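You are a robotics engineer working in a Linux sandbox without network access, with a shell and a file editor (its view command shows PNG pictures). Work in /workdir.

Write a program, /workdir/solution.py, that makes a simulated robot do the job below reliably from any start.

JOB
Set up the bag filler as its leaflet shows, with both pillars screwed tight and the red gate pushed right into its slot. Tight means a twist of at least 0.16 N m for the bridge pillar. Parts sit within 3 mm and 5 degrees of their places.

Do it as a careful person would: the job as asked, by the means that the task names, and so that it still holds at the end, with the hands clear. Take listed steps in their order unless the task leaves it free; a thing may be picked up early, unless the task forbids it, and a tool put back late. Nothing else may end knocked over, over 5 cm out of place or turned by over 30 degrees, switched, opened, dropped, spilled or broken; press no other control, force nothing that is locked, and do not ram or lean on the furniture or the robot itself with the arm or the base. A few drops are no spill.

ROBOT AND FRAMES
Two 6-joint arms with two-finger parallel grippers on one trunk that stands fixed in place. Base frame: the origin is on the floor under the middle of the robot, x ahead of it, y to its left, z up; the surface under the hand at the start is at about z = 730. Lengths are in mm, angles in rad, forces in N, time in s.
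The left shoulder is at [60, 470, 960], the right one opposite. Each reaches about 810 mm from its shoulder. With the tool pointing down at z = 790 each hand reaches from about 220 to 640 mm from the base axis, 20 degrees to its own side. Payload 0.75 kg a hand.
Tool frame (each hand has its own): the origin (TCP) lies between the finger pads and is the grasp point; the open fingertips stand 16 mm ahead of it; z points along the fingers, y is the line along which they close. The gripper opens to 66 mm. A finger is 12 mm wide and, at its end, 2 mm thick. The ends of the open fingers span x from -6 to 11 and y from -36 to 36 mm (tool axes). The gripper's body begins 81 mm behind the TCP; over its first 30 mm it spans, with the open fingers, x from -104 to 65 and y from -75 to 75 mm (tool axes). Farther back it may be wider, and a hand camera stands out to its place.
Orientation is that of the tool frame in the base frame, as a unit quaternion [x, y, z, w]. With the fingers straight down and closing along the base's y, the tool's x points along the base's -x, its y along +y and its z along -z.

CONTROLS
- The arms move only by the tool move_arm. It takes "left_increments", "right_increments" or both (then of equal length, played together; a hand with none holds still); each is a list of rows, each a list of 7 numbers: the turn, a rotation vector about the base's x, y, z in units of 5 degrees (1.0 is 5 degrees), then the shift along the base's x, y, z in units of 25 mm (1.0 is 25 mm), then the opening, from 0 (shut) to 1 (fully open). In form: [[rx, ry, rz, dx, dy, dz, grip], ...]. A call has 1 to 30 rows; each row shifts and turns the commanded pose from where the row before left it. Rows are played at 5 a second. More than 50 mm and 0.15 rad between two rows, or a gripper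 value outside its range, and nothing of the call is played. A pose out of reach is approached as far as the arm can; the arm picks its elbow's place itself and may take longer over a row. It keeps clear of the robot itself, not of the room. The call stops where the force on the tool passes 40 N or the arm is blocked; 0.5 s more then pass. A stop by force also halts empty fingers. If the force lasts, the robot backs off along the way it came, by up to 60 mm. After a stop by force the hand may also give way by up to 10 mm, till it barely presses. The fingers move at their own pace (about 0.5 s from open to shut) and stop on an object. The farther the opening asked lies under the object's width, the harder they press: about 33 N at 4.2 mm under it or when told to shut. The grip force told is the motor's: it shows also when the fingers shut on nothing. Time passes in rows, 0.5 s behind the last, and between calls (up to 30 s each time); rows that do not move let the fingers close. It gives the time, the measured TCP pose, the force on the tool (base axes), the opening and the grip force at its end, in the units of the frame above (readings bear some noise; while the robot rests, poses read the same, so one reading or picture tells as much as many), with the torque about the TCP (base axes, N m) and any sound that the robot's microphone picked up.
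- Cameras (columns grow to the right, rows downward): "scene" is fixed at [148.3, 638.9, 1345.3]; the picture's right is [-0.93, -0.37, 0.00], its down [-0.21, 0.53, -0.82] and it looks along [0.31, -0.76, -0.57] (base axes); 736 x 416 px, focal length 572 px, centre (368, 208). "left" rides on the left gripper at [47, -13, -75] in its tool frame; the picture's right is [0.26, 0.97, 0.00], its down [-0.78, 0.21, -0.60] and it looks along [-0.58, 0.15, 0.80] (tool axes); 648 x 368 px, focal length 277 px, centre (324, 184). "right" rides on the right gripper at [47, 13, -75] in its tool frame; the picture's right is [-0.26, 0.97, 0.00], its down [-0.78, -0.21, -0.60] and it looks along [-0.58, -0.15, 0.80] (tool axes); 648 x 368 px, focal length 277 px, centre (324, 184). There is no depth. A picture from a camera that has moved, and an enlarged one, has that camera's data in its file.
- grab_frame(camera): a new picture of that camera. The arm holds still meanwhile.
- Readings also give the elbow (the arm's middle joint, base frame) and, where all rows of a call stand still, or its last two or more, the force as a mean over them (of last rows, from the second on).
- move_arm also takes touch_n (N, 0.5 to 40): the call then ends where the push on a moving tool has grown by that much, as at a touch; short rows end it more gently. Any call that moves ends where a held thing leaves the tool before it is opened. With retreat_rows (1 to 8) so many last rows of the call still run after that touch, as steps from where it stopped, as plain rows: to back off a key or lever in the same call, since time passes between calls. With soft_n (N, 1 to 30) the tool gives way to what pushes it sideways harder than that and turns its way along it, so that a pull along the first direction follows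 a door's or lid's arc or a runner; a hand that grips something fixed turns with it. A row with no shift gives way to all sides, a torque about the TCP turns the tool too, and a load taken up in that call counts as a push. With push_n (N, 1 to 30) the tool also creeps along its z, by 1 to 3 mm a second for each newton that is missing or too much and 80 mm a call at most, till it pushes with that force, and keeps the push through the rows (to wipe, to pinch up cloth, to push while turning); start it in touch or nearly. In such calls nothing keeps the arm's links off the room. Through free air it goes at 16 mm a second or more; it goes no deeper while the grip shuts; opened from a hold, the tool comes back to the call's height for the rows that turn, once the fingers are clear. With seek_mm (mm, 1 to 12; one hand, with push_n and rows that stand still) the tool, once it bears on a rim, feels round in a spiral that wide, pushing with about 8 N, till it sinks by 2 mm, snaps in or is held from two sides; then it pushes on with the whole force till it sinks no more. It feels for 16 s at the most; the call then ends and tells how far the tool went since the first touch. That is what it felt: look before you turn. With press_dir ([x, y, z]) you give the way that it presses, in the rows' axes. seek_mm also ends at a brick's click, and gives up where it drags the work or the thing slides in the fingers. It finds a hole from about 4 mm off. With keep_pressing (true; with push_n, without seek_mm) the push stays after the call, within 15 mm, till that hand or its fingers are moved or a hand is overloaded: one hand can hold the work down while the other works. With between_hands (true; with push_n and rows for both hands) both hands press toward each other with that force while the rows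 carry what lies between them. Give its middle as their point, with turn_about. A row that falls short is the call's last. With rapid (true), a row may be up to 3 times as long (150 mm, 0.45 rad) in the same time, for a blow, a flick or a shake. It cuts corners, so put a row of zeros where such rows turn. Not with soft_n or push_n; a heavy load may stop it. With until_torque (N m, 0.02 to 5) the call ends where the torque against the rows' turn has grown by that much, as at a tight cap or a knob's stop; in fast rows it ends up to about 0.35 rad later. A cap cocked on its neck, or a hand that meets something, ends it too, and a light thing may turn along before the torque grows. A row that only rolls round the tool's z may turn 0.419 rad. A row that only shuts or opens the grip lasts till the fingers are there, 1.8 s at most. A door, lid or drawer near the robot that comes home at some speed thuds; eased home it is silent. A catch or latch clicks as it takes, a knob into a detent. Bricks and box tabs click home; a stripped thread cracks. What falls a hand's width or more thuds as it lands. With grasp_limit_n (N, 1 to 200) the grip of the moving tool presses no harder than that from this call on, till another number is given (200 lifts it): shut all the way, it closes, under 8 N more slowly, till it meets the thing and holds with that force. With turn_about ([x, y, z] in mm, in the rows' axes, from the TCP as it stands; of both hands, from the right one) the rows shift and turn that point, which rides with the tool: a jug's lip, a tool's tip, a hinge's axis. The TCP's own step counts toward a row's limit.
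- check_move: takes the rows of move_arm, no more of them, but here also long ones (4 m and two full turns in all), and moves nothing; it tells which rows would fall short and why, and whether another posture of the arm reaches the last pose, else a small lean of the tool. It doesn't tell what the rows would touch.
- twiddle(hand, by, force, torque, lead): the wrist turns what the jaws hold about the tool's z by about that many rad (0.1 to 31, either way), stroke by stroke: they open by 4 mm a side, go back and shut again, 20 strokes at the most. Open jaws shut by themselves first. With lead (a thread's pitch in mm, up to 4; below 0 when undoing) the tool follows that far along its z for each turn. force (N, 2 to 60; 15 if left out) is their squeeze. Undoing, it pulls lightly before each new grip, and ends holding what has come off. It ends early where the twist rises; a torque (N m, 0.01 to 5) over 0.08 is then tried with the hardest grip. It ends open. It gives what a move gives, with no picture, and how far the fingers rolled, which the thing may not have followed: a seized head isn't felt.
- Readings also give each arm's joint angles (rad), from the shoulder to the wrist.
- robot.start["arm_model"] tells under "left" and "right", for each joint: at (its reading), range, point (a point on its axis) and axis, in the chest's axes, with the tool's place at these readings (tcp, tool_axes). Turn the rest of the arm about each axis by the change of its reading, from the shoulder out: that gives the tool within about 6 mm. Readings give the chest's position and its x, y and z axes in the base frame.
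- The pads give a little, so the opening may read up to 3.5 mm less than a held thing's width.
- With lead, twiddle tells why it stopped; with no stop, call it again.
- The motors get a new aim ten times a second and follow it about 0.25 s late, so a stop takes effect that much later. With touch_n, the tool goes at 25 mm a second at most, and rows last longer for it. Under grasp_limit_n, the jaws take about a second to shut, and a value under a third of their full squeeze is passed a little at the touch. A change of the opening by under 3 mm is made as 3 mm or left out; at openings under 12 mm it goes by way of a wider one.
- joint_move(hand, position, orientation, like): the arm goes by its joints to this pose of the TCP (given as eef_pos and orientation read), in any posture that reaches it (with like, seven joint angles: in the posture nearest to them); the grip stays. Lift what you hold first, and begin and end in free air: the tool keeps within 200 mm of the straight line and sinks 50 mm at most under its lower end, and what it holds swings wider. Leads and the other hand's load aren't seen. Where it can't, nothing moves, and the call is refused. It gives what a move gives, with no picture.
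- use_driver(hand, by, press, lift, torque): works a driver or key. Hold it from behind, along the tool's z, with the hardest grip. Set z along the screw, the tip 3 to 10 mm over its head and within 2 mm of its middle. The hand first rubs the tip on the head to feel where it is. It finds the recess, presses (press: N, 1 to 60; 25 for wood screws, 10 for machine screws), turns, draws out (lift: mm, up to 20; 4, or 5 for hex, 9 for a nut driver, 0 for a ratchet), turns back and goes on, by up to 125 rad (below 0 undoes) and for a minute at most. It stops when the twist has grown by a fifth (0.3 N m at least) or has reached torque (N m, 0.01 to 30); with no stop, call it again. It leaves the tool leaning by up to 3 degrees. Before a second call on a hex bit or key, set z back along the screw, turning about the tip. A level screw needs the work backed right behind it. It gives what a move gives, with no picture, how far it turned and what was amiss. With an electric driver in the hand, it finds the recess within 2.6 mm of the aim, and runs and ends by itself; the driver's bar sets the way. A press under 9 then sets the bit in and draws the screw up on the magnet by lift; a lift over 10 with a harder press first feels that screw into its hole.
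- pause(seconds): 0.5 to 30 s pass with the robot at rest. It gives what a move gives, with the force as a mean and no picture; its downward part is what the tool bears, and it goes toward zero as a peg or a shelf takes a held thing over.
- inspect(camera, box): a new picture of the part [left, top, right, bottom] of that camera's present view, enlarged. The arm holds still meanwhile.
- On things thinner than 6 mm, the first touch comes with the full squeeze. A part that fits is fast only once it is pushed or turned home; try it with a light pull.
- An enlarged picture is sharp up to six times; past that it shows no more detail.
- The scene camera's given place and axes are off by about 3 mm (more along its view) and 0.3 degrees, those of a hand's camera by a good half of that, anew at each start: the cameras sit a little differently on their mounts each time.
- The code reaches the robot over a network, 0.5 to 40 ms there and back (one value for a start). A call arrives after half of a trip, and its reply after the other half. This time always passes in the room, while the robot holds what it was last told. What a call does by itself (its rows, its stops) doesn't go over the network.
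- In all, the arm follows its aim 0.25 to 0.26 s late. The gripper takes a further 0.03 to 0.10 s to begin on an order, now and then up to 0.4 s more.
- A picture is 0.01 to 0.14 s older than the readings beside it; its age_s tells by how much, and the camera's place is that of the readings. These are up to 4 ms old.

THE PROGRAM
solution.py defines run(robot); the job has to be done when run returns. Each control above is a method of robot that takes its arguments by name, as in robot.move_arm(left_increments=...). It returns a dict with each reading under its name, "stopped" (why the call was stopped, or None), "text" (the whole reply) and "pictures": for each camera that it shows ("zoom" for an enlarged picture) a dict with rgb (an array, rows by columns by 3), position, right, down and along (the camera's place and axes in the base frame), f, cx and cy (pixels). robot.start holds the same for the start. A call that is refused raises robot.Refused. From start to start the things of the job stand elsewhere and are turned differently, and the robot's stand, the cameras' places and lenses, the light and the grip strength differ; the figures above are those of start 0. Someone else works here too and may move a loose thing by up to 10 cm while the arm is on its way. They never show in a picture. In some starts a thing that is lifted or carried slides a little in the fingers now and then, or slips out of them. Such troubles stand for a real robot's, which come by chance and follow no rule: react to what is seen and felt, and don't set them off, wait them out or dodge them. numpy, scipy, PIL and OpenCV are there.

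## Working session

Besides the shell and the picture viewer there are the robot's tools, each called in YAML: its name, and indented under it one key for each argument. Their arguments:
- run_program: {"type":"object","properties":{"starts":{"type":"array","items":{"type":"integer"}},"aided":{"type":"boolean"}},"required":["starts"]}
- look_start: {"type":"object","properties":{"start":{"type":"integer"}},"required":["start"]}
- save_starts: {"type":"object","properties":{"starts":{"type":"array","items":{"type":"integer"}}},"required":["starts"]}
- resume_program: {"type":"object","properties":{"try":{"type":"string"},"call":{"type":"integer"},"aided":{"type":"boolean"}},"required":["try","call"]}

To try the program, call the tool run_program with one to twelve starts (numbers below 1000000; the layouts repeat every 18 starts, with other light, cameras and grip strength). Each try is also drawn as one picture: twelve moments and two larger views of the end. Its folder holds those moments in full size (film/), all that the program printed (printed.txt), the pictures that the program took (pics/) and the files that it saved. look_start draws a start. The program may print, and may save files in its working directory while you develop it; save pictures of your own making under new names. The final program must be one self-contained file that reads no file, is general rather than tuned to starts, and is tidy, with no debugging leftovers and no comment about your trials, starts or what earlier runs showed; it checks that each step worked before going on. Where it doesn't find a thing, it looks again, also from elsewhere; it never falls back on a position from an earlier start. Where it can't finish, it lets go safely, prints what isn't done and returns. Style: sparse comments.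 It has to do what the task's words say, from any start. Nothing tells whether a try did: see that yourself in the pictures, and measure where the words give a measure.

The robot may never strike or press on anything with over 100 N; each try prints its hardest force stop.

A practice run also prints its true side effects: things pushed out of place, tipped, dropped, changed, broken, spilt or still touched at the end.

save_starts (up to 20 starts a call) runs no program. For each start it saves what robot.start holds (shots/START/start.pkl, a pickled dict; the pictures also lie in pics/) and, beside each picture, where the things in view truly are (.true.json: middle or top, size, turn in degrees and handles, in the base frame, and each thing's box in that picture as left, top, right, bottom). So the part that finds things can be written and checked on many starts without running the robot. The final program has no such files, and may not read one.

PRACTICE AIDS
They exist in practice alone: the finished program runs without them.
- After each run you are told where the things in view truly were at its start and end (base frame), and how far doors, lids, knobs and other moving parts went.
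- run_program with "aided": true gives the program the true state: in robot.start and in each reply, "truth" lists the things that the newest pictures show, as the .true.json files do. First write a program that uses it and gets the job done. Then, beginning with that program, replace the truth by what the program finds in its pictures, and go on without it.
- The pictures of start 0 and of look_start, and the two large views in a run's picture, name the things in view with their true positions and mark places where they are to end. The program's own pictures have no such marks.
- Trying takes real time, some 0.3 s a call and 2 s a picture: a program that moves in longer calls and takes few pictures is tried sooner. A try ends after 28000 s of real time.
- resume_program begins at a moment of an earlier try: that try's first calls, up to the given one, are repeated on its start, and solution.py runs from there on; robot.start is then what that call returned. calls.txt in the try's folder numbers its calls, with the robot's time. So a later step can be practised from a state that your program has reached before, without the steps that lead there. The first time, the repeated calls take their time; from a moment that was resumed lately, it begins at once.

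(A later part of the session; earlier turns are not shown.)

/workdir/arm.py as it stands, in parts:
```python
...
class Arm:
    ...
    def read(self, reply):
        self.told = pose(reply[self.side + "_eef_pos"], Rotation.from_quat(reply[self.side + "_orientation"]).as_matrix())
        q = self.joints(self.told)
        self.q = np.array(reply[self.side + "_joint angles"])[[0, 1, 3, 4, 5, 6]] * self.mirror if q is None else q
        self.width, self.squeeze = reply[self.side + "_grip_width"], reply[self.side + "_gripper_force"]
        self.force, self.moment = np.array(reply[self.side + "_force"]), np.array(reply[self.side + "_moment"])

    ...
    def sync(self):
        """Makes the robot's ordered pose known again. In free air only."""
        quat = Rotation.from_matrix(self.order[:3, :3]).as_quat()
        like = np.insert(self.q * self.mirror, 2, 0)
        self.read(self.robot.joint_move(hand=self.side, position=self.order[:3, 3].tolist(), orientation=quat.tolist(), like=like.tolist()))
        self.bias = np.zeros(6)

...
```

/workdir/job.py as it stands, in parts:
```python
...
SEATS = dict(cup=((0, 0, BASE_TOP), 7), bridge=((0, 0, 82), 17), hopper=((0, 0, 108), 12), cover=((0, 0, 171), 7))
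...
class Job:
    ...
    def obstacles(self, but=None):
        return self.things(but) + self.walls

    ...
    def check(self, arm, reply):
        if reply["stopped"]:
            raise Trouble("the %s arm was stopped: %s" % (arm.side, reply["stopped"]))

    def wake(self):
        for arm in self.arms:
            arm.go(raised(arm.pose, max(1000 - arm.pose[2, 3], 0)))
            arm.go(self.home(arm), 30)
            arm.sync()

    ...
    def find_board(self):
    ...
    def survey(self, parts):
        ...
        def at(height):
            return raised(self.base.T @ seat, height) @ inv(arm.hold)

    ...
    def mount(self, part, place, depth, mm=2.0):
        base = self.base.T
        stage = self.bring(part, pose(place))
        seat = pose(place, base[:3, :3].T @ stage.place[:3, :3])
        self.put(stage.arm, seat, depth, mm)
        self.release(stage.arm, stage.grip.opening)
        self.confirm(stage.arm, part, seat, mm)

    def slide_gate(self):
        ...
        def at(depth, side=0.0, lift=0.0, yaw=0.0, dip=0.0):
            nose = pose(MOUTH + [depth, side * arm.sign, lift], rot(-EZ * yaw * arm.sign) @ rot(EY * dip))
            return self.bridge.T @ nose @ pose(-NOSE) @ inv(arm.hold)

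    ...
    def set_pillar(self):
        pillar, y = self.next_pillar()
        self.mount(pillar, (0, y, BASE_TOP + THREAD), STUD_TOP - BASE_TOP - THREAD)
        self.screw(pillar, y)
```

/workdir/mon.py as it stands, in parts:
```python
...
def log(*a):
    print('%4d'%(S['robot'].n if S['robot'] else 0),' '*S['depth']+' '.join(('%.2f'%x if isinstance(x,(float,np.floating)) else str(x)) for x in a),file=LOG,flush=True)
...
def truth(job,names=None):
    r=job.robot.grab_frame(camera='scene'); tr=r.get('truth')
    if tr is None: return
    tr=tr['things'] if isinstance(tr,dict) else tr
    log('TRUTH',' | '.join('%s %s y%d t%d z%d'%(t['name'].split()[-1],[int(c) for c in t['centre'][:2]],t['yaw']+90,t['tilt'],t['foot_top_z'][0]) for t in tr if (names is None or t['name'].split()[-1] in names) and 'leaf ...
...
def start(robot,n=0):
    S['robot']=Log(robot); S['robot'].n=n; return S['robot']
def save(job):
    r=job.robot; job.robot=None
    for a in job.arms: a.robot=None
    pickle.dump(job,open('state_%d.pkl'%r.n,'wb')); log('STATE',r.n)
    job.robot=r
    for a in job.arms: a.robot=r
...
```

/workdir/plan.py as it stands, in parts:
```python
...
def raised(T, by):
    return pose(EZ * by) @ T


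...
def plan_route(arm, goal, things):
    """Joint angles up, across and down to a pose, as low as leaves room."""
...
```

```bash
cd /workdir && cat job.py
```

```text
from plan import *

BASE_ON_BOARD = pose((60, 0, 0))
HOLDERS = dict(pillar=[(100, 155, 0), (100, 215, 0)], hopper=[(90, -190, 8)], gate=[(-44, 228, 12)])
# Each part's place on the base, and how deep it goes into what takes it.
SEATS = dict(cup=((0, 0, BASE_TOP), 7), bridge=((0, 0, 82), 17), hopper=((0, 0, 108), 12), cover=((0, 0, 171), 7))
NOSE, MOUTH, SLOT_DEPTH = np.array([36.4, 0, 0]), np.array([-23.0, 0, 21]), 41.0
PITCH, THREAD = 1.25, 5.4
COARSE, FINE = (14, 9, 6, 4, 2.5), (6, 4, 2.5)


class Lost(Trouble):
    pass


class Job:
    def __init__(self, robot):
        self.robot = robot
        self.arms = [Arm(robot, side) for side in ("left", "right")]
        self.board, self.base, self.cup, self.bridge, self.gate, self.hopper, self.cover, *self.pillars = (
            Thing(name, SHAPES[name]) for name in ("board", "base", "cup", "bridge", "gate", "hopper", "cover", "pillar", "pillar"))
        self.parts = [self.bridge, self.cover, self.gate, self.hopper, self.cup, *self.pillars]
        self.mounted, self.walls, self.busy = {}, [], None

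    def things(self, but=None):
        return [t for t in [self.board, self.base, *self.parts] if t.T is not None and t is not but]

    def obstacles(self, but=None):
        return self.things(but) + self.walls

    def home(self, arm):
        return pose((300, arm.sign * 410, 1010), aim(0, 0))

    def travel(self, arm, goal):
        if self.busy not in (None, arm):
            self.travel(self.busy, self.home(self.busy))
        self.busy = arm
        self.check(arm, arm.run(plan_route(arm, goal, self.obstacles(arm.held))))

    def check(self, arm, reply):
        if reply["stopped"]:
            raise Trouble("the %s arm was stopped: %s" % (arm.side, reply["stopped"]))

    def wake(self):
        for arm in self.arms:
            arm.go(raised(arm.pose, max(1000 - arm.pose[2, 3], 0)))
            arm.go(self.home(arm), 30)
            arm.sync()

    def board_views(self):
        yield Picture(self.robot.start["pictures"]["scene"])
        yield Picture(self.robot.grab_frame(camera="scene")["pictures"]["scene"])
        for x, y in ((400, 120), (400, -120), (320, 200), (320, -200), (460, 250), (460, -250)):
            arm = self.arms[int(y < 0)]
            arm.go(in_reach(arm, pose((x, y, 1010), aim(-arm.sign * .4, 0))), 30)
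            pic = arm.picture()
            arm.go(self.home(arm), 30)
            yield pic

    def find_board(self):
        for pic in self.board_views():
            best = .6, None
            for T in likely_places([(pic, pic.told)], self.base, BOARD_TOP, [], 2):
                base = Thing("base", self.base.shape, T)
                fit_thing([(pic, pic.told)], base, [], (8, 8, .1, 1e-3, 1e-3, .08))
                pair = [base, Thing("board", self.board.shape, base.T @ inv(BASE_ON_BOARD))]
                cam, _, share, count = fit_camera([pic], pic.told, pair, pair, (12, 9) + FINE, (15, .04))
                if share > best[0] and count > 150:
                    turn = rot(EZ * gap(pic.told, cam)[5])
                    at = pic.told[:3, 3] + turn @ (base.T[:3, 3] - cam[:3, 3])
                    best = share, flat(at[0], at[1], BOARD_TOP, yaw_of(turn @ base.T[:3, :3]))
            if best[1] is not None:
                self.base.T, self.board.T = best[1], best[1] @ inv(BASE_ON_BOARD)
                table = Thing("table", [Box(None, (-900, -900, -90), (900, 900, -9))], self.board.T)
                leaflet = Thing("leaflet", [Box(None, (0, -600, -50), (300, 600, 320))], self.board.T @ pose((168, 0, 0), rot(EY * .42)))
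                self.walls = [table, leaflet]
                return
        raise Trouble("the board was not found")

    def look(self, arm, shaken=False):
        """Takes a picture, and learns from it where the hand, its load and the base are."""
        pic = arm.picture()
        if arm.held:
            self.see_hold(arm, pic)
        things, guess = self.things(), arm.pose @ arm.mount
        anchors = [self.board] if shaken else [self.board, self.base, *self.mounted]
        for wide in (len(arm.sights) < 2, True):
            cam = slide_to_fit(pic, guess, anchors, things, 40 if not arm.sights else 16) if wide else guess
            cam, H, share, count = fit_camera([pic], cam, anchors, things, COARSE if wide else FINE,
                                              (15, .05) if wide else (4, .015), guess)
            if share > .55 and count > 20:
                true, M = cam @ inv(arm.mount), np.eye(6)
                M[:3, 3:] = np.cross(np.eye(3), cam[:3, 3] - true[:3, 3]).T
                arm.learn(true, M.T @ H @ M)
                break
        view = pic, arm.pose @ arm.mount
        if arm.held:
            arm.held.T = arm.pose @ arm.hold
        self.follow_base(view, 3 if shaken else .4)
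        return view

    def follow_base(self, view, mm):
        before = self.base.T
        riders = [part for part in self.mounted if part not in self.pillars]
        share, count = fit_thing([view], self.base, self.things(), (mm, mm, 1e-3, 1e-6, 1e-6, mm / 100), riders=riders)
        if share < .55 or count < 30:
            self.base.T = before
        for part, seat in self.mounted.items():
            part.T = self.base.T @ seat

    def see_hold(self, arm, pic):
        best = .5, None
        for wide in (1, 3):
            part = Thing(arm.held.name, arm.held.shape, arm.hold)
            others = [Thing(t.name, t.shape, inv(arm.pose) @ t.T) for t in self.mounted]
            share, count = fit_thing([(pic, arm.mount)], part, others, (2 * wide, .5, 2 * wide, .03, .04 * wide, .03), apply(inv(arm.hold), PAD))
            if share > best[0] and count > 15:
                best = share, part.T
            if best[0] > .8:
                break
        if best[1] is None:
            raise Lost("the %s is not in the hand" % arm.held.name)
        arm.hold = best[1]

    def fit_standing(self, views, part, mm):
        lean = .03 if part is self.bridge else 1e-4
        return fit_thing(views, part, self.things(), (mm, mm, min(mm, 3), lean, lean, mm / 70), (0, 0, LEVELS[part.name]))

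    def spot(self, views, part):
        """Searches the pictures for a part that stands somewhere on or by the board."""
        part.T = None
        others, best = self.things(), (0, None)
        guesses = [self.board.T @ pose(p) for p in HOLDERS.get(part.name, [])]
        for T in guesses + likely_places(views, part, BOARD_TOP, others, 4):
            part.T = T
            share, count = self.fit_standing(views, part, 6)
            clear = clearance(apply(part.T, [(0, 0, LEVELS[part.name])]), others[1:]) > 5
            if clear and count > 25 and share > max(best[0], .55):
                best = share, part.T
        part.T = best[1]

    def survey(self, parts):
        for part in parts:
            part.T = None
        views = []
        rounds = ([(x, y) for y in (190, 60, -60, -190) for x in ((-130, 0) if abs(y) > 100 else (-110,))],
                  [(x, y) for y in (260, 130, 0, -130, -260) for x in (-190, -60, 70)])
        for spots in rounds:
            for x, y in spots:
                at = apply(self.board.T, (x, y, 250))
                arm = self.arms[int(at[1] < 0)]
                self.travel(arm, in_reach(arm, pose(at, aim(-arm.sign * .25, 0))))
                views.append(self.look(arm))
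            for part in parts:
                if part.T is None:
                    self.spot(views, part)
            if all(part.T is not None for part in parts):
                return
        raise Trouble("not found: " + ", ".join(part.name for part in parts if part.T is None))

    def watch(self, arm, part, mm):
        """Looks at a standing part again and takes in where it is now."""
        before = part.T
        share, count = self.fit_standing([self.look(arm)], part, mm)
        if share < .5 or count < 15:
            part.T = before
            raise Lost("the %s is no longer where it was" % part.name)

    def vantage(self, arm, T, back=110):
        """A free pose behind T from which the hand's camera shows what is at T."""
        for up in range(0, 200, 20):
            goal = in_reach(arm, raised(T @ pose(-EZ * back), up))
            if clearance(apply(goal, hand_points(66)), self.obstacles()) > 22:
                break
        return goal

    def pick(self, part, stage):
        arm, part.T = stage.arm, stage.pick
        self.travel(arm, self.vantage(arm, part.T @ stage.tool))
        self.watch(arm, part, 6)
        arm.set_grip(stage.grip.opening)
        self.travel(arm, raised(part.T @ stage.tool, LIFT))
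        self.watch(arm, part, 3)
        arm.settle(raised(part.T @ stage.tool, LIFT), PAD, 2, .02, 8)
        self.check(arm, arm.go(part.T @ stage.tool, 8))
        self.watch(arm, part, 1)
        arm.settle(part.T @ stage.tool, PAD, .8, tall=2)
        arm.set_grip(0, grasp_limit_n=200)
        if not -5 < arm.width - stage.grip.width < 3:
            raise Lost("the fingers missed the %s" % part.name)
        arm.held = part
        arm.hold = arm.first_hold = inv(arm.pose) @ part.T
        self.check(arm, arm.go(raised(arm.pose, LIFT - 8), 6))
        self.look(arm)

    def advance(self, arm, at, end, free_till, point=(0, 0, 0), lag=5.0, step=2.5):
        """Goes along at(s) toward end till the hand is held back, steering while it is free; gives the s reached."""
        point = apply(arm.hold, point)
        way = at(1)[:3, 3] - at(0)[:3, 3]
        s = reached = -arm.miss(at(0), point)[:3] @ way
        while reached > end and reached - s < lag:
            dq = arm.joints_for(at(s - step)) - arm.joints_for(at(s))
            if reached > free_till:
                dq += .5 * arm.trim(arm.miss(at(reached), point), point)
            self.check(arm, arm.step(dq, learn=False))
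            s, reached = s - step, -arm.miss(at(0), point)[:3] @ way
        return reached

    def rub(self, arm, goal, enough):
        """Leads the pressed part along a small spiral till it drops in."""
        point, last = apply(arm.hold, (0, 0, 0)), np.zeros(6)
        for k in range(1, 25):
            radius, angle = min(1 + k * .12, 24 - k), k * .8
            offset = np.array([np.cos(angle), np.sin(angle), 0, 0, 0, 0]) * radius
            self.check(arm, arm.step(arm.trim(offset - last, point), learn=False))
            last = offset
            if -arm.miss(goal, point)[2] < enough:
                return True
        return False

    def put(self, arm, seat, depth, enough=1.5):
        """Lowers the held part to a pose on the base's frame, of which the last depth is a close fit."""
        def at(height):
            return raised(self.base.T @ seat, height) @ inv(arm.hold)

        self.travel(arm, at(max(depth + 22, LIFT - 10)))
        for _ in range(3):
            self.look(arm)
            self.check(arm, arm.go(at(depth + 14), 6))
            arm.settle(at(depth + 14), apply(arm.hold, (0, 0, 0)), 1.5, .012, 5)
            self.advance(arm, at, depth + 7, 0)
            self.look(arm)
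            reached = self.advance(arm, at, -9, depth + .5)
            if reached > enough and self.rub(arm, at(0), reached - 2):
                self.advance(arm, at, -9, np.inf)
            self.look(arm)
            if -arm.miss(at(0), apply(arm.hold, (0, 0, 0)))[2] < enough:
                return
            arm.relax()
            self.check(arm, arm.go(at(depth + 22), 6))
        raise Trouble("the %s does not go in" % arm.held.name)

    def release(self, arm, opening):
        arm.relax()
        part, arm.held = arm.held, None
        part.T = arm.pose @ arm.hold
        arm.set_grip(opening)
        self.check(arm, arm.go(raised(arm.pose, LIFT - 5), 8))

    def bring(self, part, seat):
        """Gets a part into a hand that can take it to its seat; gives that stage."""
        stages = plan_move(self.arms, part, self.base.T @ seat, self.board, self.obstacles(part))[1]
        if stages and len(stages) > 1:
            self.pick(part, stages[0])
            self.put(stages[0].arm, inv(self.base.T) @ stages[0].place, 0, 3)
            self.release(stages[0].arm, stages[0].grip.opening)
            part.T = stages[0].place
            self.watch(stages[0].arm, part, 4)
            stages = [plan_stage(self.arms, part, part.T, self.base.T @ seat, self.obstacles(part), 24)]
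        if not stages or not stages[0]:
            raise Trouble("no arm can carry the %s" % part.name)
        self.pick(part, stages[0])
        return stages[0]

    def confirm(self, arm, part, seat, mm=1.5, rad=.04):
        """Checks by eye that a part sits at its place."""
        view = self.look(arm)
        part.T = self.base.T @ seat
        share, count = fit_thing([view], part, self.things(), (2, 2, 2, .02, .02, .02), (0, 0, LEVELS[part.name]))
        miss = gap(part.T, self.base.T @ seat)
        if share < .5 or count < 15:
            raise Lost("the %s is not seen at its place" % part.name)
        if np.linalg.norm(miss[:3]) > mm or np.linalg.norm(miss[3:]) > rad:
            raise Trouble("the %s does not sit at its place" % part.name)
        self.mounted[part] = inv(self.base.T) @ part.T

    def mount(self, part, place, depth, mm=2.0):
        base = self.base.T
        stage = self.bring(part, pose(place))
        seat = pose(place, base[:3, :3].T @ stage.place[:3, :3])
        self.put(stage.arm, seat, depth, mm)
        self.release(stage.arm, stage.grip.opening)
        self.confirm(stage.arm, part, seat, mm)

    def slide_gate(self):
        seat = self.mounted[self.bridge] @ pose(MOUTH - NOSE + EX * SLOT_DEPTH)
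        stage = self.bring(self.gate, seat)
        arm = stage.arm

        def at(depth, side=0.0, lift=0.0, yaw=0.0, dip=0.0):
            nose = pose(MOUTH + [depth, side * arm.sign, lift], rot(-EZ * yaw * arm.sign) @ rot(EY * dip))
            return self.bridge.T @ nose @ pose(-NOSE) @ inv(arm.hold)

        self.travel(arm, at(-14, -1.5, 30, .09, .05))
        for offset in (0, 1, -1, 0):
            def above(lift):
                return at(-6, offset - 1.5, lift, .09, .05)

            self.look(arm)
            self.check(arm, arm.go(above(13), 5))
            self.look(arm)
            arm.settle(above(13), apply(arm.hold, NOSE), 1, .012, 5)
            self.advance(arm, above, -.5, 1, NOSE, step=2)
            self.look(arm)
            # One corner goes in first and is led against its wall, which brings the other one in line.
            path = [raised(arm.pose, 0)] + [at(depth, side + offset * yaw / .09, -.5, yaw, .03) for depth, side, yaw in (
                (-3.5, -1.5, .09), (-1.5, -1.5, .09), (.3, -1.5, .09), (1, -.4, .09), (2, .8, .09), (3.5, .6, .06), (5, .3, .03), (7, 0, 0))]
            for A, B in zip(path, path[1:]):
                self.check(arm, arm.step(arm.joints_for(B) - arm.joints_for(A), learn=False))
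            short = self.advance(arm, lambda s: at(SLOT_DEPTH - s), -12, 1, NOSE, lag=7)
            if short < SLOT_DEPTH - 12:
                break
            arm.relax()
            self.check(arm, arm.go(at(-12, 0, 1), 4))
        else:
            raise Trouble("the gate does not go into its slot")
        self.release(arm, stage.grip.opening)
        self.confirm(arm, self.gate, seat)

    def next_pillar(self):
        """The loose pillar and the free stud that make the easiest pair."""
        studs = [y for y in (-STUD_Y, STUD_Y) if not any(abs(self.mounted[p][1, 3] - y) < 9 for p in self.pillars if p in self.mounted)]
        loose = [p for p in self.pillars if p not in self.mounted]
        costs = [plan_move(self.arms, p, self.base.T @ pose((0, studs[0], BASE_TOP + THREAD)), self.board, self.obstacles(p))[0]
                 for p in loose]
        return loose[int(np.argmin(costs))], studs[0]

    def twist(self, arm):
        return -arm.moment @ arm.pose[:3, 2]

    def screw(self, pillar, y):
        stud = pose((0, y, BASE_TOP))
        arm, tool, heading, sweep = plan_strokes(self.arms, self.base.T @ stud, self.obstacles(pillar))
        height = THREAD

        def hand(turned, press=0.0):
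            return self.base.T @ stud @ flat(0, 0, height - press, heading - turned) @ tool

        def swing(a, b, press=0.0):
            angles = np.linspace(a, b, int(abs(b - a) / .11) + 2)[1:]
            qs = [arm.joints_for(hand(angle, press)) for angle in angles]
            self.check(arm, arm.play(arm.trace(qs, arm.joints_for(hand(a, press)) if press else None)))

        self.travel(arm, raised(hand(sweep), LIFT))
        arm.set_grip(40)
        self.look(arm)
        arm.settle(raised(hand(sweep), LIFT), PAD, 2, .02, 8)
        self.check(arm, arm.go(hand(sweep), 8))
        self.look(arm)
        swing(sweep, sweep / 2)
        self.look(arm)
        back_from = sweep / 2
        for _ in range(int(2 * THREAD / PITCH * 2 * np.pi / sweep)):
            swing(back_from, 0)
            view = self.look(arm, shaken=True)
            seen = Thing("pillar", pillar.shape, self.base.T @ stud @ pose(EZ * height))
            share, count = fit_thing([view], seen, self.things(pillar), (.5, .5, 2, .005, .005, .005), (0, 0, 60))
            if share < .5:
                raise Lost("the pillar is no longer on its stud")
            height = float(np.clip(seen.T[2, 3] - BOARD_TOP - BASE_TOP, 0, THREAD + 1))
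            self.mounted[pillar] = stud @ pose(EZ * height)
            arm.settle(hand(0), PAD, .6, .02, 5)
            arm.set_grip(0, grasp_limit_n=12)
            arm.follow([hand(0, 3)], free=False)
            swing(0, .15, 3)
            if self.twist(arm) > .14 and height < 1.5 and self.tighten(arm, hand):
                break
            swing(.15, sweep, 3)
            arm.relax()
            arm.set_grip(40)
            back_from = sweep
        else:
            raise Trouble("the pillar does not come tight")
        arm.relax()
        arm.set_grip(40)
        self.check(arm, arm.go(raised(arm.pose, LIFT - 5), 8))
        self.look(arm, shaken=True)
        del self.mounted[pillar]
        self.confirm(arm, pillar, stud)

    def tighten(self, arm, hand):
        arm.set_grip(0, grasp_limit_n=200)
        last = arm.joints_for(hand(.15, 3))
        for angle in np.arange(.15, .45, .012):
            q = arm.joints_for(hand(angle, 9))
            self.check(arm, arm.play(arm.trace([q], last)))
            last = q
            if self.twist(arm) > .32:
                return True
        return False

    def set_pillar(self):
        pillar, y = self.next_pillar()
        self.mount(pillar, (0, y, BASE_TOP + THREAD), STUD_TOP - BASE_TOP - THREAD)
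        self.screw(pillar, y)
```

```bash
cd /workdir && cat mon.py solution.py lk.py ed.py last.sh zs.py
```

```text
"""Development monitor: wraps the job's methods to log what they do."""
import sys,time,traceback,functools
from dev import *
import job as J, vis as V, arm as A, plan as P
from job import *
from geo import draw,savem
def deg(d): return np.r_[d[:3],np.degrees(d[3:])]
LOG=open('mon.txt','w'); S=dict(n=0,depth=0,robot=None)
def log(*a):
    print('%4d'%(S['robot'].n if S['robot'] else 0),' '*S['depth']+' '.join(('%.2f'%x if isinstance(x,(float,np.floating)) else str(x)) for x in a),file=LOG,flush=True)
def wrap(obj,name,after=None,before=None):
    f=getattr(obj,name)
    @functools.wraps(f)
    def g(*a,**k):
        st=before(*a,**k) if before else None
        S['depth']+=1
        try: r=f(*a,**k)
        except Exception as e:
            log('!!',name,type(e).__name__,e); raise
        finally: S['depth']-=1
        if after: after(st,r,*a,**k)
        return r
    setattr(obj,name,g)
def truth(job,names=None):
    r=job.robot.grab_frame(camera='scene'); tr=r.get('truth')
    if tr is None: return
    tr=tr['things'] if isinstance(tr,dict) else tr
    log('TRUTH',' | '.join('%s %s y%d t%d z%d'%(t['name'].split()[-1],[int(c) for c in t['centre'][:2]],t['yaw']+90,t['tilt'],t['foot_top_z'][0]) for t in tr if (names is None or t['name'].split()[-1] in names) and 'leaflet' not in t['name']))
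fits=[]
wrap(J,'fit_camera',lambda st,r,*a,**k: fits.append('cam %.2f/%d'%r[2:]))
wrap(J,'fit_thing',lambda st,r,*a,**k: fits.append('%s %.2f/%d'%(a[1].name,*r)))
def take():
    s=' '.join(fits[-8:]); fits.clear(); return s
def look_b(job,arm,*a,**k): fits.clear(); return arm.pose,arm.hold,job.base.T
def look_a(st,r,job,arm,*a,**k):
    S['n']+=1; cv2.imwrite('o%03d.jpg'%S['n'],draw(r[0],r[1],job.things())[...,::-1])
    pickle.dump(dict(rgb=r[0].rgb.astype(np.uint8),f=r[0].f,centre=r[0].centre,blocked=np.packbits(r[0].blocked),cam=r[1],mount=arm.mount,hold=arm.hold,first=arm.first_hold,held=arm.held and arm.held.name,width=arm.width,things=[(t.name,t.T) for t in job.things()]),open('l%03d.pkl'%S['n'],'wb'))
    log('look',S['n'],arm.side[0],arm.pose[:3,3].round(1),'surp',deg(gap(arm.pose,st[0])),'base',deg(gap(job.base.T,st[2]))[[0,1,5]],take(),*(['hold',deg(gap(arm.hold@pose(apply(inv(arm.first_hold),PAD)),arm.first_hold@pose(apply(inv(arm.first_hold),PAD))))] if arm.held else []))
wrap(Job,'look',look_a,look_b)
wrap(Job,'watch',lambda st,r,job,arm,part,*a,**k: log('watch',part.name,part.T[:3,3],'moved',deg(gap(part.T,st)),take()),lambda job,arm,part,*a,**k: part.T)
wrap(Job,'spot',lambda st,r,job,views,part,*a,**k: log('spot',part.name,None if part.T is None else (part.T[:3,3],round(np.degrees(yaw_of(part.T)))),take()))
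wrap(Job,'find_board',lambda st,r,job: log('board',job.board.T[:3,3],np.degrees(yaw_of(job.board.T)),take()))
wrap(Arm,'settle',lambda st,r,arm,*a,**k: log('settle',S['robot'].n-st,deg(r)),lambda *a,**k:S['robot'].n)
wrap(Arm,'set_grip',lambda st,r,arm,w,**k: log('grip',w,arm.width,arm.squeeze,'shift',deg(gap(arm.pose,st))),lambda arm,*a,**k:arm.pose)
def play_a(st,r,arm,*a,**k):
    if r['stopped'] or r.get('sound'): log('** stopped',r['stopped'],'sound',r.get('sound'))
wrap(Arm,'play',play_a)
wrap(Job,'advance',lambda st,r,job,arm,at,a,*c,**k: log('advance',S['robot'].n-st,'to',a,'reached',r,'off',deg(gap(arm.pose,at(r))),'F',arm.force),lambda *a,**k:S['robot'].n)
wrap(Job,'rub',lambda st,r,job,arm,*c,**k: log('rub',r,deg(gap(arm.pose,st)),'F',arm.force),lambda job,arm,*a,**k:arm.pose)
wrap(Job,'twist',lambda st,r,job,arm: log('twist',r,'F',arm.force,'M',arm.moment))
def conf_a(st,r,job,arm,part,seat,*a,**k): log('confirm',part.name,deg(gap(part.T,job.base.T@seat)),take()); truth(job,('base',part.name))
wrap(Job,'confirm',conf_a)
def stg(s): return '%s t%d w%d az%d>%d to %s cost %.1f'%(s.arm.side,round(np.degrees(np.arccos(np.clip(-s.tool[2,2],-1,1)))),s.grip.width,np.degrees(yaw_of(s.pick)+s.grip.heading),np.degrees(yaw_of(s.place)+s.grip.heading),s.place[:3,3].round(),s.cost)
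wrap(Job,'pick',None,lambda job,part,s: log('PICK',part.name,stg(s)))
wrap(J,'plan_strokes',lambda st,r,*a: log('STROKES',r[0].side,round(np.degrees(np.arccos(np.clip(-r[1][2,2],-1,1)))),np.degrees(r[2]),np.degrees(r[3])))
for n in('put','release','screw','survey','tighten'): wrap(Job,n,None,lambda *a,n=n,**k: log(n.upper()))
def zoom(job,arm,at,name,w=160):
    cam=arm.pose@arm.mount; C=apply(inv(cam),at); u,v=C[:2]/C[2]*277+[324,184]; h=w*368//648
    box=[int(np.clip(u-w/2,0,648-w)),int(np.clip(v-h/2,0,368-h))]; box+=[box[0]+w,box[1]+h]
    z=arm.picture(box); cv2.imwrite(name+'.png',z.rgb.astype(np.uint8)[...,::-1]); cv2.imwrite(name+'o.png',draw(z,cam,job.things())[...,::-1])
    pickle.dump((z,cam,[(t.name,t.T) for t in job.things()]),open(name+'.pkl','wb'))
def start(robot,n=0):
    S['robot']=Log(robot); S['robot'].n=n; return S['robot']
def save(job):
    r=job.robot; job.robot=None
    for a in job.arms: a.robot=None
    pickle.dump(job,open('state_%d.pkl'%r.n,'wb')); log('STATE',r.n)
    job.robot=r
    for a in job.arms: a.robot=r
def restore(robot,folder,n):
    job=pickle.load(open('/workdir/runs/%s/state_%d.pkl'%(folder,n),'rb')); job.robot=start(robot,n)
    for a in job.arms: a.robot=job.robot
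    for t in [job.board,job.base,*job.parts]: t.shape=SHAPES[t.name]
    return job
import sys; sys.path.insert(0,'/workdir')
from mon import *
def run(robot):
    job=restore(robot,'016_start3',629)
    try:
        job.slide_gate(); save(job)
        job.mount(job.hopper,*SEATS['hopper']); save(job)
        job.mount(job.cover,*SEATS['cover']); save(job)
    except: log(traceback.format_exc())
    truth(job)
"""offline access to stored looks: python3 lk.py run n [scale [x0 y0 x1 y1]] -> tmp/a.png"""
import sys,glob; from dev import *; from vis import *; from geo import draw,savem
def folder(run): return sorted(glob.glob('/workdir/runs/%s*'%run))[0]
def look(run,n):
    d=pickle.load(open('%s/l%03d.pkl'%(folder(run),n),'rb'))
    p=Picture(dict(rgb=d['rgb'],f=d['f'],cx=d['centre'][0]+.5,cy=d['centre'][1]+.5,right=EX,down=EY,along=EZ,position=EX*0))
    p.blocked=np.unpackbits(d['blocked'])[:p.blocked.size].reshape(p.blocked.shape)
    return p,d,[Thing(n,SHAPES[n],T) for n,T in d['things']]
if __name__=='__main__':
    s=float(sys.argv[3]) if len(sys.argv)>3 else 1; ims=[]
    for n in sys.argv[2].split(','):
        p,d,W=look(sys.argv[1],int(n)); im=draw(p,d['cam'],W,s)
        if len(sys.argv)>4:
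            x0,y0,x1,y1=(int(int(v)*s) for v in sys.argv[4:8]); im=im[y0:y1,x0:x1]
        ims.append(im)
    savem(ims,'/workdir/tmp/a.png',min(len(ims),max(1,int(1900//ims[0].shape[1]))))
"""usage: python3 ed.py < patch ; blocks: @@ file \n old \n ==== \n new"""
import sys
ok=True
for blk in sys.stdin.read().split('@@ ')[1:]:
    f,rest=blk.split('\n',1); old,new=rest.split('====\n',1); s=open(f.strip()).read()
    if '\n....\n' in old:
        a,b=old.split('....\n'); i=s.find(a); j=s.find(b,i+len(a)) if i>=0 else -1
        if s.count(a)!=1 or j<0: print('FAIL range',f,repr(a[:60]),s.count(a)); ok=False; continue
        s=s[:i]+new+s[j+len(b):]
    elif s.count(old)!=1: print('FAIL',f,s.count(old),repr(old[:70])); ok=False; continue
    else: s=s.replace(old,new)
    open(f.strip(),'w').write(s)
print('ok' if ok else 'ERRORS')
#!/bin/bash
# prints the newest run folder for a start
ls -d /workdir/runs/*_start$1 | tail -1
import cv2,numpy as np,glob,sys,subprocess
from geo import savem
D=sys.argv[1]; fs=[f for p in sys.argv[2:] for f in sorted(glob.glob(D+'/'+p))]
savem([cv2.imread(f)[...,::-1] for f in fs],'/workdir/tmp/a.png',3 if len(fs)>4 else 2)
```

```bash
cd /workdir && cat dev.py geo.py | head -120 && python3 ed.py <<'EOF'
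@@ job.py
        self.check(arm, arm.run(plan_route(arm, goal, self.obstacles(arm.held))))
====
        self.check(arm, arm.run(plan_route(arm, goal, self.obstacles(arm.held))))
        if arm.calls > 12:
            arm.sync()
@@ arm.py
            self.read(reply)
            self.order, self.grip = part[-1][0], part[-1][1][6]
====
            self.read(reply)
            self.calls += 1
            self.order, self.grip = part[-1][0], part[-1][1][6]
@@ arm.py
        self.bias = np.zeros(6)

====
        self.bias, self.calls = np.zeros(6), 0

@@ arm.py
        self.bias, self.way = np.zeros(6), np.zeros(6)
====
        self.bias, self.way, self.calls = np.zeros(6), np.zeros(6), 0
@@ job.py
            path = [raised(arm.pose, 0)] + [at(depth, side + offset * yaw / .09, -.5, yaw, .03) for depth, side, yaw in (
====
            path = [arm.pose] + [at(depth, side + offset * yaw / .09, -.5, yaw, .03) for depth, side, yaw in (
EOF
cat > solution.py <<'EOF'
import sys; sys.path.insert(0,'/workdir')
from mon import *
def run(robot):
    job=Job(start(robot))
    try:
        job.wake(); job.find_board(); job.survey(job.parts); truth(job); save(job)
        job.set_pillar(); save(job)
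        job.set_pillar(); save(job)
        job.mount(job.cup,*SEATS['cup']); save(job)
        job.mount(job.bridge,*SEATS['bridge']); save(job)
        job.slide_gate(); save(job)
        job.mount(job.hopper,*SEATS['hopper']); save(job)
        job.mount(job.cover,*SEATS['cover']); save(job)
    except: log(traceback.format_exc())
    truth(job)
EOF
```

```text
import numpy as np, pickle
from scipy.spatial.transform import Rotation as Ro
np.set_printoptions(precision=2,suppress=True,linewidth=200)
class Log:
    def __init__(s,robot):
        s.r=robot; s.start=robot.start; s.Refused=robot.Refused; s.f=open('log.pkl','wb'); s.n=0
        s.put('start',{},robot.start)
    def put(s,name,k,r):
        pickle.dump((name,k,r),s.f); s.f.flush()
    def __getattr__(s,name):
        def f(**k):
            s.n+=1
            r=getattr(s.r,name)(**k); s.put(name,k,r); return r
        return f
def load(p):
    out=[]
    with open(p,'rb') as f:
        while True:
            try: out.append(pickle.load(f))
            except EOFError: return out
D=Ro.from_quat([0,1,0,0])
class Simple:
    def __init__(s,robot):
        s.r=robot; st=robot.start
        s.cmd={h:[np.array(st[h+'_eef_pos']),Ro.from_quat(st[h+'_orientation'])] for h in('left','right')}
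    def mv(s,h,p,R=None,g=1,n=None,quiet=True,**k):
        cmd=s.cmd
        p=np.array(p,float); R=cmd[h][1] if R is None else R
        d=p-cmd[h][0]; w=(R*cmd[h][1].inv()).as_rotvec()
        n=n or int(max(1,np.ceil(np.linalg.norm(d)/25),np.ceil(np.linalg.norm(w)/0.12)))
        r=s.r.move_arm(**{h+'_increments':[list(w/n/np.radians(5))+list(d/n/25)+[g]]*n},**k)
        cmd[h]=[p,R]
        if not quiet or r['stopped']: print(h,p,'t',r['t'],'err',np.array(r[h+'_eef_pos'])-p,np.degrees((Ro.from_quat(r[h+'_orientation'])*R.inv()).as_rotvec()),'F',r[h+'_force'],r[h+'_moment'],r['stopped'])
        return r
def ori(az,tilt,roll=0):
    return Ro.from_euler('z',az,degrees=True)*Ro.from_euler('y',-tilt,degrees=True)*D*Ro.from_euler('z',roll,degrees=True)
def projp(pic,P):
    d=np.atleast_2d(P)-np.array(pic['position']); z=d@np.array(pic['along'])
    return np.c_[pic['cx']+pic['f']*(d@np.array(pic['right']))/z,pic['cy']+pic['f']*(d@np.array(pic['down']))/z]
def rayp(pic,u,v):
    return np.array(pic['along'])+np.array(pic['right'])*(u-pic['cx'])/pic['f']+np.array(pic['down'])*(v-pic['cy'])/pic['f']
def atz(pic,u,v,z):
    d=rayp(pic,u,v);o=np.array(pic['position']); return o+d*(z-o[2])/d[2]
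from vis import *
PAR=dict(base_x=50,base_y=95,base_h=14,base_r=2,base_z0=1,ring_o=30,ring_i=26.5,ring_h=20,stud_r=4,stud_y=68,stud_c=1,stud_t=28,
 board_x=160,board_y=270,
 rack_x0=80,rack_x1=120,rack_y0=133,rack_y1=237,rack_h=16,st_x=90,st_y=-190,st_w=30,st_h=20,
 rb_x0=-100,rb_x1=-50,rb_y0=40,rb_y1=50,rb_h=18,
 rg_x0=-81,rg_x1=-73,rg_x2=-34,rg_x3=-26,rg_y=25,rg_h=12,rg_h2=12,
 p_r=12,p_r2=12,p_m=45,p_h=80,p_pin=6,p_c=95,p_t=4.5,p_top=99,
 c_r0=25.5,c_r1=24,c_ri=22,c_h=38,
 b_x=15,b_y=83,b_z0=18,b_z1=32,b_w=23,b_wy=23,b_zb=16.5,b_top=38,b_bore=15.7,b_hole=6.4,b_hy=68,b_lip=-33,b_ly=22.5,b_lz=21,b_sy=17.5,b_sz=25,b_sp=15,
 g_x0=-29,g_x1=37,g_y=17,g_t=3,g_hx0=-37,g_hx1=-29,g_hy=14,g_h=24,g_hz=0,g_r=1.5,
 h_r=42,h_ri=39.5,h_z2=53,h_z1=19,h_n=18,h_top=70,
 v_r=43,v_z0=6,v_z1=9,v_k0=10.5,v_k1=12,v_kz=26,v_k2=9.7,v_top=30,v_p=38)
def shapes(q):
    class O: pass
    p=O(); p.__dict__.update(q)
    S={}
    S['base']=[Box(BLUE,(-p.base_x,-p.base_y,p.base_z0),(p.base_x,p.base_y,p.base_h),p.base_r),Lathe(BLUE,[(p.ring_o,p.base_h),(p.ring_o,p.ring_h)],circles=[(p.ring_i,p.ring_h)])]+[Lathe(METAL,[(p.stud_r,p.base_h),(p.stud_r,p.stud_t-p.stud_c),(p.stud_r-p.stud_c,p.stud_t)],at=(0,s*p.stud_y),smooth=(1,2)) for s in(-1,1)]
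    S['board']=[Box(GREY,(-p.board_x,-p.board_y,-1),(p.board_x,p.board_y,0)),Box(WOOD,(p.rack_x0,p.rack_y0,0),(p.rack_x1,p.rack_y1,p.rack_h)),Box(WOOD,(p.st_x-p.st_w,p.st_y-p.st_w,0),(p.st_x+p.st_w,p.st_y+p.st_w,p.st_h)),
      Box(WOOD,(p.rb_x0,p.rb_y0,0),(p.rb_x1,p.rb_y1,p.rb_h),1),Box(WOOD,(p.rb_x0,-p.rb_y1,0),(p.rb_x1,-p.rb_y0,p.rb_h),1),
      Box(WOOD,(p.rg_x0,228-p.rg_y,0),(p.rg_x1,228+p.rg_y,p.rg_h),1),Box(WOOD,(p.rg_x2,228-p.rg_y,0),(p.rg_x3,228+p.rg_y,p.rg_h2),1)]
    S['pillar']=[Lathe(METAL,[(p.p_r,0),(p.p_r,p.p_m),(p.p_r2,p.p_m+1),(p.p_r2,p.p_h)],smooth=(2,)),Lathe(METAL,[(p.p_pin,p.p_h),(p.p_pin,p.p_c),(p.p_t,p.p_top)],smooth=(1,))]
    S['cup']=[Lathe(METAL,[(p.c_r0,0),(p.c_r1,p.c_h)],circles=[(p.c_ri,p.c_h)])]
    S['bridge']=[Box(BLUE,(-p.b_x,-p.b_y,p.b_z0),(p.b_x,p.b_y,p.b_z1)),Box(BLUE,(-p.b_w,-p.b_wy,p.b_zb),(p.b_w,p.b_wy,p.b_top)),Box(BLUE,(p.b_lip,-p.b_ly,p.b_zb),(-p.b_w+1,p.b_ly,p.b_lz)),
      Lathe(BLUE,[],circles=[(p.b_bore,p.b_top)])]+[Lathe(BLUE,[],at=(0,s*p.b_hy),circles=[(p.b_hole,p.b_z1)]) for s in(-1,1)]
    S['gate']=[Box(RED,(p.g_x0,-p.g_y,0),(p.g_x1,p.g_y,p.g_t)),Box(RED,(p.g_hx0,-p.g_hy,p.g_hz),(p.g_hx1,p.g_hy,p.g_h),p.g_r)]
    S['hopper']=[Lathe(WHITE,[(p.h_n,12),(p.h_n,p.h_z1),(p.h_r,p.h_z2),(p.h_r,p.h_top)],circles=[(p.h_ri,p.h_top)],smooth=(1,2))]
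    S['cover']=[Lathe(YELLOW,[(p.v_r,p.v_z0),(p.v_r,p.v_z1)]),Lathe(YELLOW,[(p.v_k0,p.v_z1),(p.v_k1,p.v_kz),(p.v_k2,p.v_top)],smooth=(1,))]
    return S
def world(truth,S):
    W=[]
    for t in truth:
        n=t['name'].split()[-1]
        if n=='leaflet':continue
        x,y,z=t['centre']; a=np.radians(t['yaw']+90); z=t['foot_top_z'][0] if n!='board' else 739
        T=flat(x,y,z,a)
        if n=='bridge': T=T@pose((5,0,0))
        W.append(Thing(n,S[n],T))
    return W
def draw(pic,cam,W,scale=1,which=None):
    im=cv2.resize(pic.rgb.astype(np.uint8),None,fx=scale,fy=scale,interpolation=cv2.INTER_CUBIC)
    for th in (which or W):
        if th.T is None: continue
        E=outline(pic,cam,th,W)
        for (u,v),r in zip((E['uv']+.5)*scale-.5,E['rim']): cv2.circle(im,(int(round(u*8)),int(round(v*8))),8,(0,255,0) if r else (255,0,255),-1,cv2.LINE_AA,3)
    return im
def savem(ims,path,cols=2):
    h=max(i.shape[0] for i in ims);w=max(i.shape[1] for i in ims);rows=(len(ims)+cols-1)//cols
    M=np.zeros((h*rows,w*cols,3),np.uint8)
    for k,i in enumerate(ims): M[k//cols*h:k//cols*h+i.shape[0],k%cols*w:k%cols*w+i.shape[1]]=i
    cv2.imwrite(path,M[...,::-1])
ok
```

run_program:
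  starts: [1,4,7,0]
  aided: true

```text
start 1: the program ran to its end; ended at 493 s after 319 calls; force stops 0; side effects: none; picture: runs/030_start1/film.png
truly, at the start (base frame, mm): catch cup middle [401.0, 70.0, 758.0], turned -46.0 degrees; hopper bridge middle [362.0, -74.0, 759.0], turned -4.0 degrees; slide gate middle [406.0, 178.0, 763.0], turned -90.0 degrees; button hopper middle [540.0, -240.0, 782.0], turned -90.0 degrees; hopper cover middle [358.0, -227.0, 754.0], turned 60.0 degrees; bridge pillar middle [550.0, 165.0, 788.0], turned -90.0 degrees; bridge pillar middle [550.0, 105.0, 788.0], turned -90.0 degrees; filler board middle [450.0, -50.0, 744.0], turned -90.0 degrees; filler base middle [510.0, -50.0, 753.0], turned -90.0 degrees
truly, at the end (base frame, mm): catch cup middle [402.0, 71.0, 758.0], turned -46.0 degrees; hopper bridge middle [363.0, -72.0, 759.0], turned -4.0 degrees; slide gate middle [407.0, 179.0, 763.0], turned -90.0 degrees; button hopper middle [542.0, -239.0, 782.0], turned -90.0 degrees; hopper cover middle [360.0, -226.0, 754.0], turned 60.0 degrees; bridge pillar middle [512.0, -116.0, 805.0], turned -117.0 degrees; bridge pillar middle [551.0, 106.0, 788.0], turned -90.0 degrees; filler base middle [512.0, -48.0, 753.0], turned -90.0 degrees; filler board middle [451.0, -49.0, 744.0], turned -90.0 degrees; bag filler leaflet middle [770.0, -55.0, 863.0], turned -87.0 degrees

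start 4: the program ran to its end; ended at 1131 s after 1009 calls; force stops 0; side effects: none; picture: runs/030_start4/film.png
truly, at the start (base frame, mm): catch cup middle [420.0, 153.0, 758.0], turned -90.0 degrees; hopper bridge middle [370.0, 0.0, 760.0], turned -90.0 degrees; slide gate middle [406.0, 228.0, 763.0], turned -90.0 degrees; button hopper middle [540.0, -190.0, 782.0], turned -90.0 degrees; hopper cover middle [379.0, -180.0, 754.0], turned 103.0 degrees; bridge pillar middle [550.0, 215.0, 788.0], turned -90.0 degrees; bridge pillar middle [550.0, 155.0, 788.0], turned -90.0 degrees; filler board middle [450.0, 0.0, 744.0], turned -90.0 degrees; filler base middle [510.0, 0.0, 753.0], turned -90.0 degrees
truly, at the end (base frame, mm): catch cup middle [423.0, 153.0, 758.0], turned -90.0 degrees; hopper bridge middle [372.0, 0.0, 760.0], turned -90.0 degrees; slide gate middle [408.0, 228.0, 763.0], turned -90.0 degrees; button hopper middle [542.0, -190.0, 782.0], turned -90.0 degrees; hopper cover middle [381.0, -180.0, 754.0], turned 103.0 degrees; bridge pillar middle [469.0, 71.0, 805.0], turned -113.0 degrees; bridge pillar middle [505.0, -60.0, 805.0], turned -159.0 degrees; filler base middle [487.0, 6.0, 753.0], turned -75.0 degrees; filler board middle [452.0, 0.0, 744.0], turned -90.0 degrees; bag filler leaflet middle [769.0, 24.0, 863.0], turned -102.0 degrees

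start 7: the program ran to its end; ended at 438 s after 258 calls; force stops 0; side effects: none; picture: runs/030_start7/film.png
truly, at the start (base frame, mm): catch cup middle [422.0, -5.0, 758.0], turned -90.0 degrees; hopper bridge middle [320.0, -150.0, 760.0], turned -90.0 degrees; slide gate middle [356.0, 78.0, 763.0], turned -90.0 degrees; button hopper middle [490.0, -340.0, 782.0], turned -90.0 degrees; hopper cover middle [337.0, -355.0, 754.0], turned -49.0 degrees; bridge pillar middle [500.0, 65.0, 788.0], turned -90.0 degrees; bridge pillar middle [500.0, 5.0, 788.0], turned -90.0 degrees; filler base middle [460.0, -150.0, 753.0], turned -90.0 degrees; filler board middle [400.0, -150.0, 744.0], turned -90.0 degrees; bag filler leaflet middle [700.0, -56.0, 863.0], turned -96.0 degrees
truly, at the end (base frame, mm): catch cup middle [423.0, -4.0, 758.0], turned -90.0 degrees; hopper bridge middle [321.0, -149.0, 760.0], turned -90.0 degrees; slide gate middle [356.0, 79.0, 763.0], turned -90.0 degrees; button hopper middle [491.0, -339.0, 782.0], turned -90.0 degrees; hopper cover middle [338.0, -354.0, 754.0], turned -48.0 degrees; bridge pillar middle [501.0, 66.0, 788.0], turned -90.0 degrees; bridge pillar middle [461.0, -217.0, 805.0], turned -119.0 degrees; filler base middle [461.0, -149.0, 753.0], turned -90.0 degrees; filler board middle [401.0, -149.0, 744.0], turned -90.0 degrees; bag filler leaflet middle [700.0, -56.0, 863.0], turned -96.0 degrees

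start 0: the program ran to its end; ended at 495 s after 330 calls; force stops 0; side effects: none; picture: runs/030_start0/film.png
truly, at the start (base frame, mm): catch cup middle [342.0, 103.0, 758.0], turned 18.0 degrees; hopper bridge middle [320.0, -50.0, 760.0], turned -90.0 degrees; slide gate middle [356.0, 178.0, 763.0], turned -90.0 degrees; button hopper middle [490.0, -240.0, 782.0], turned -90.0 degrees; hopper cover middle [329.0, -230.0, 754.0], turned -117.0 degrees; bridge pillar middle [500.0, 165.0, 788.0], turned -90.0 degrees; bridge pillar middle [500.0, 105.0, 788.0], turned -90.0 degrees; filler base middle [460.0, -50.0, 753.0], turned -90.0 degrees; filler board middle [400.0, -50.0, 744.0], turned -90.0 degrees; bag filler leaflet middle [686.0, -122.0, 863.0], turned -89.0 degrees
truly, at the end (base frame, mm): catch cup middle [342.0, 103.0, 758.0], turned 18.0 degrees; hopper bridge middle [320.0, -50.0, 760.0], turned -90.0 degrees; slide gate middle [355.0, 178.0, 763.0], turned -90.0 degrees; button hopper middle [490.0, -240.0, 782.0], turned -90.0 degrees; hopper cover middle [329.0, -230.0, 754.0], turned -117.0 degrees; bridge pillar middle [459.0, -118.0, 805.0], turned -115.0 degrees; bridge pillar middle [500.0, 105.0, 788.0], turned -90.0 degrees; filler base middle [459.0, -50.0, 753.0], turned -90.0 degrees; filler board middle [400.0, -50.0, 744.0], turned -90.0 degrees; bag filler leaflet middle [686.0, -122.0, 863.0], turned -89.0 degrees
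```

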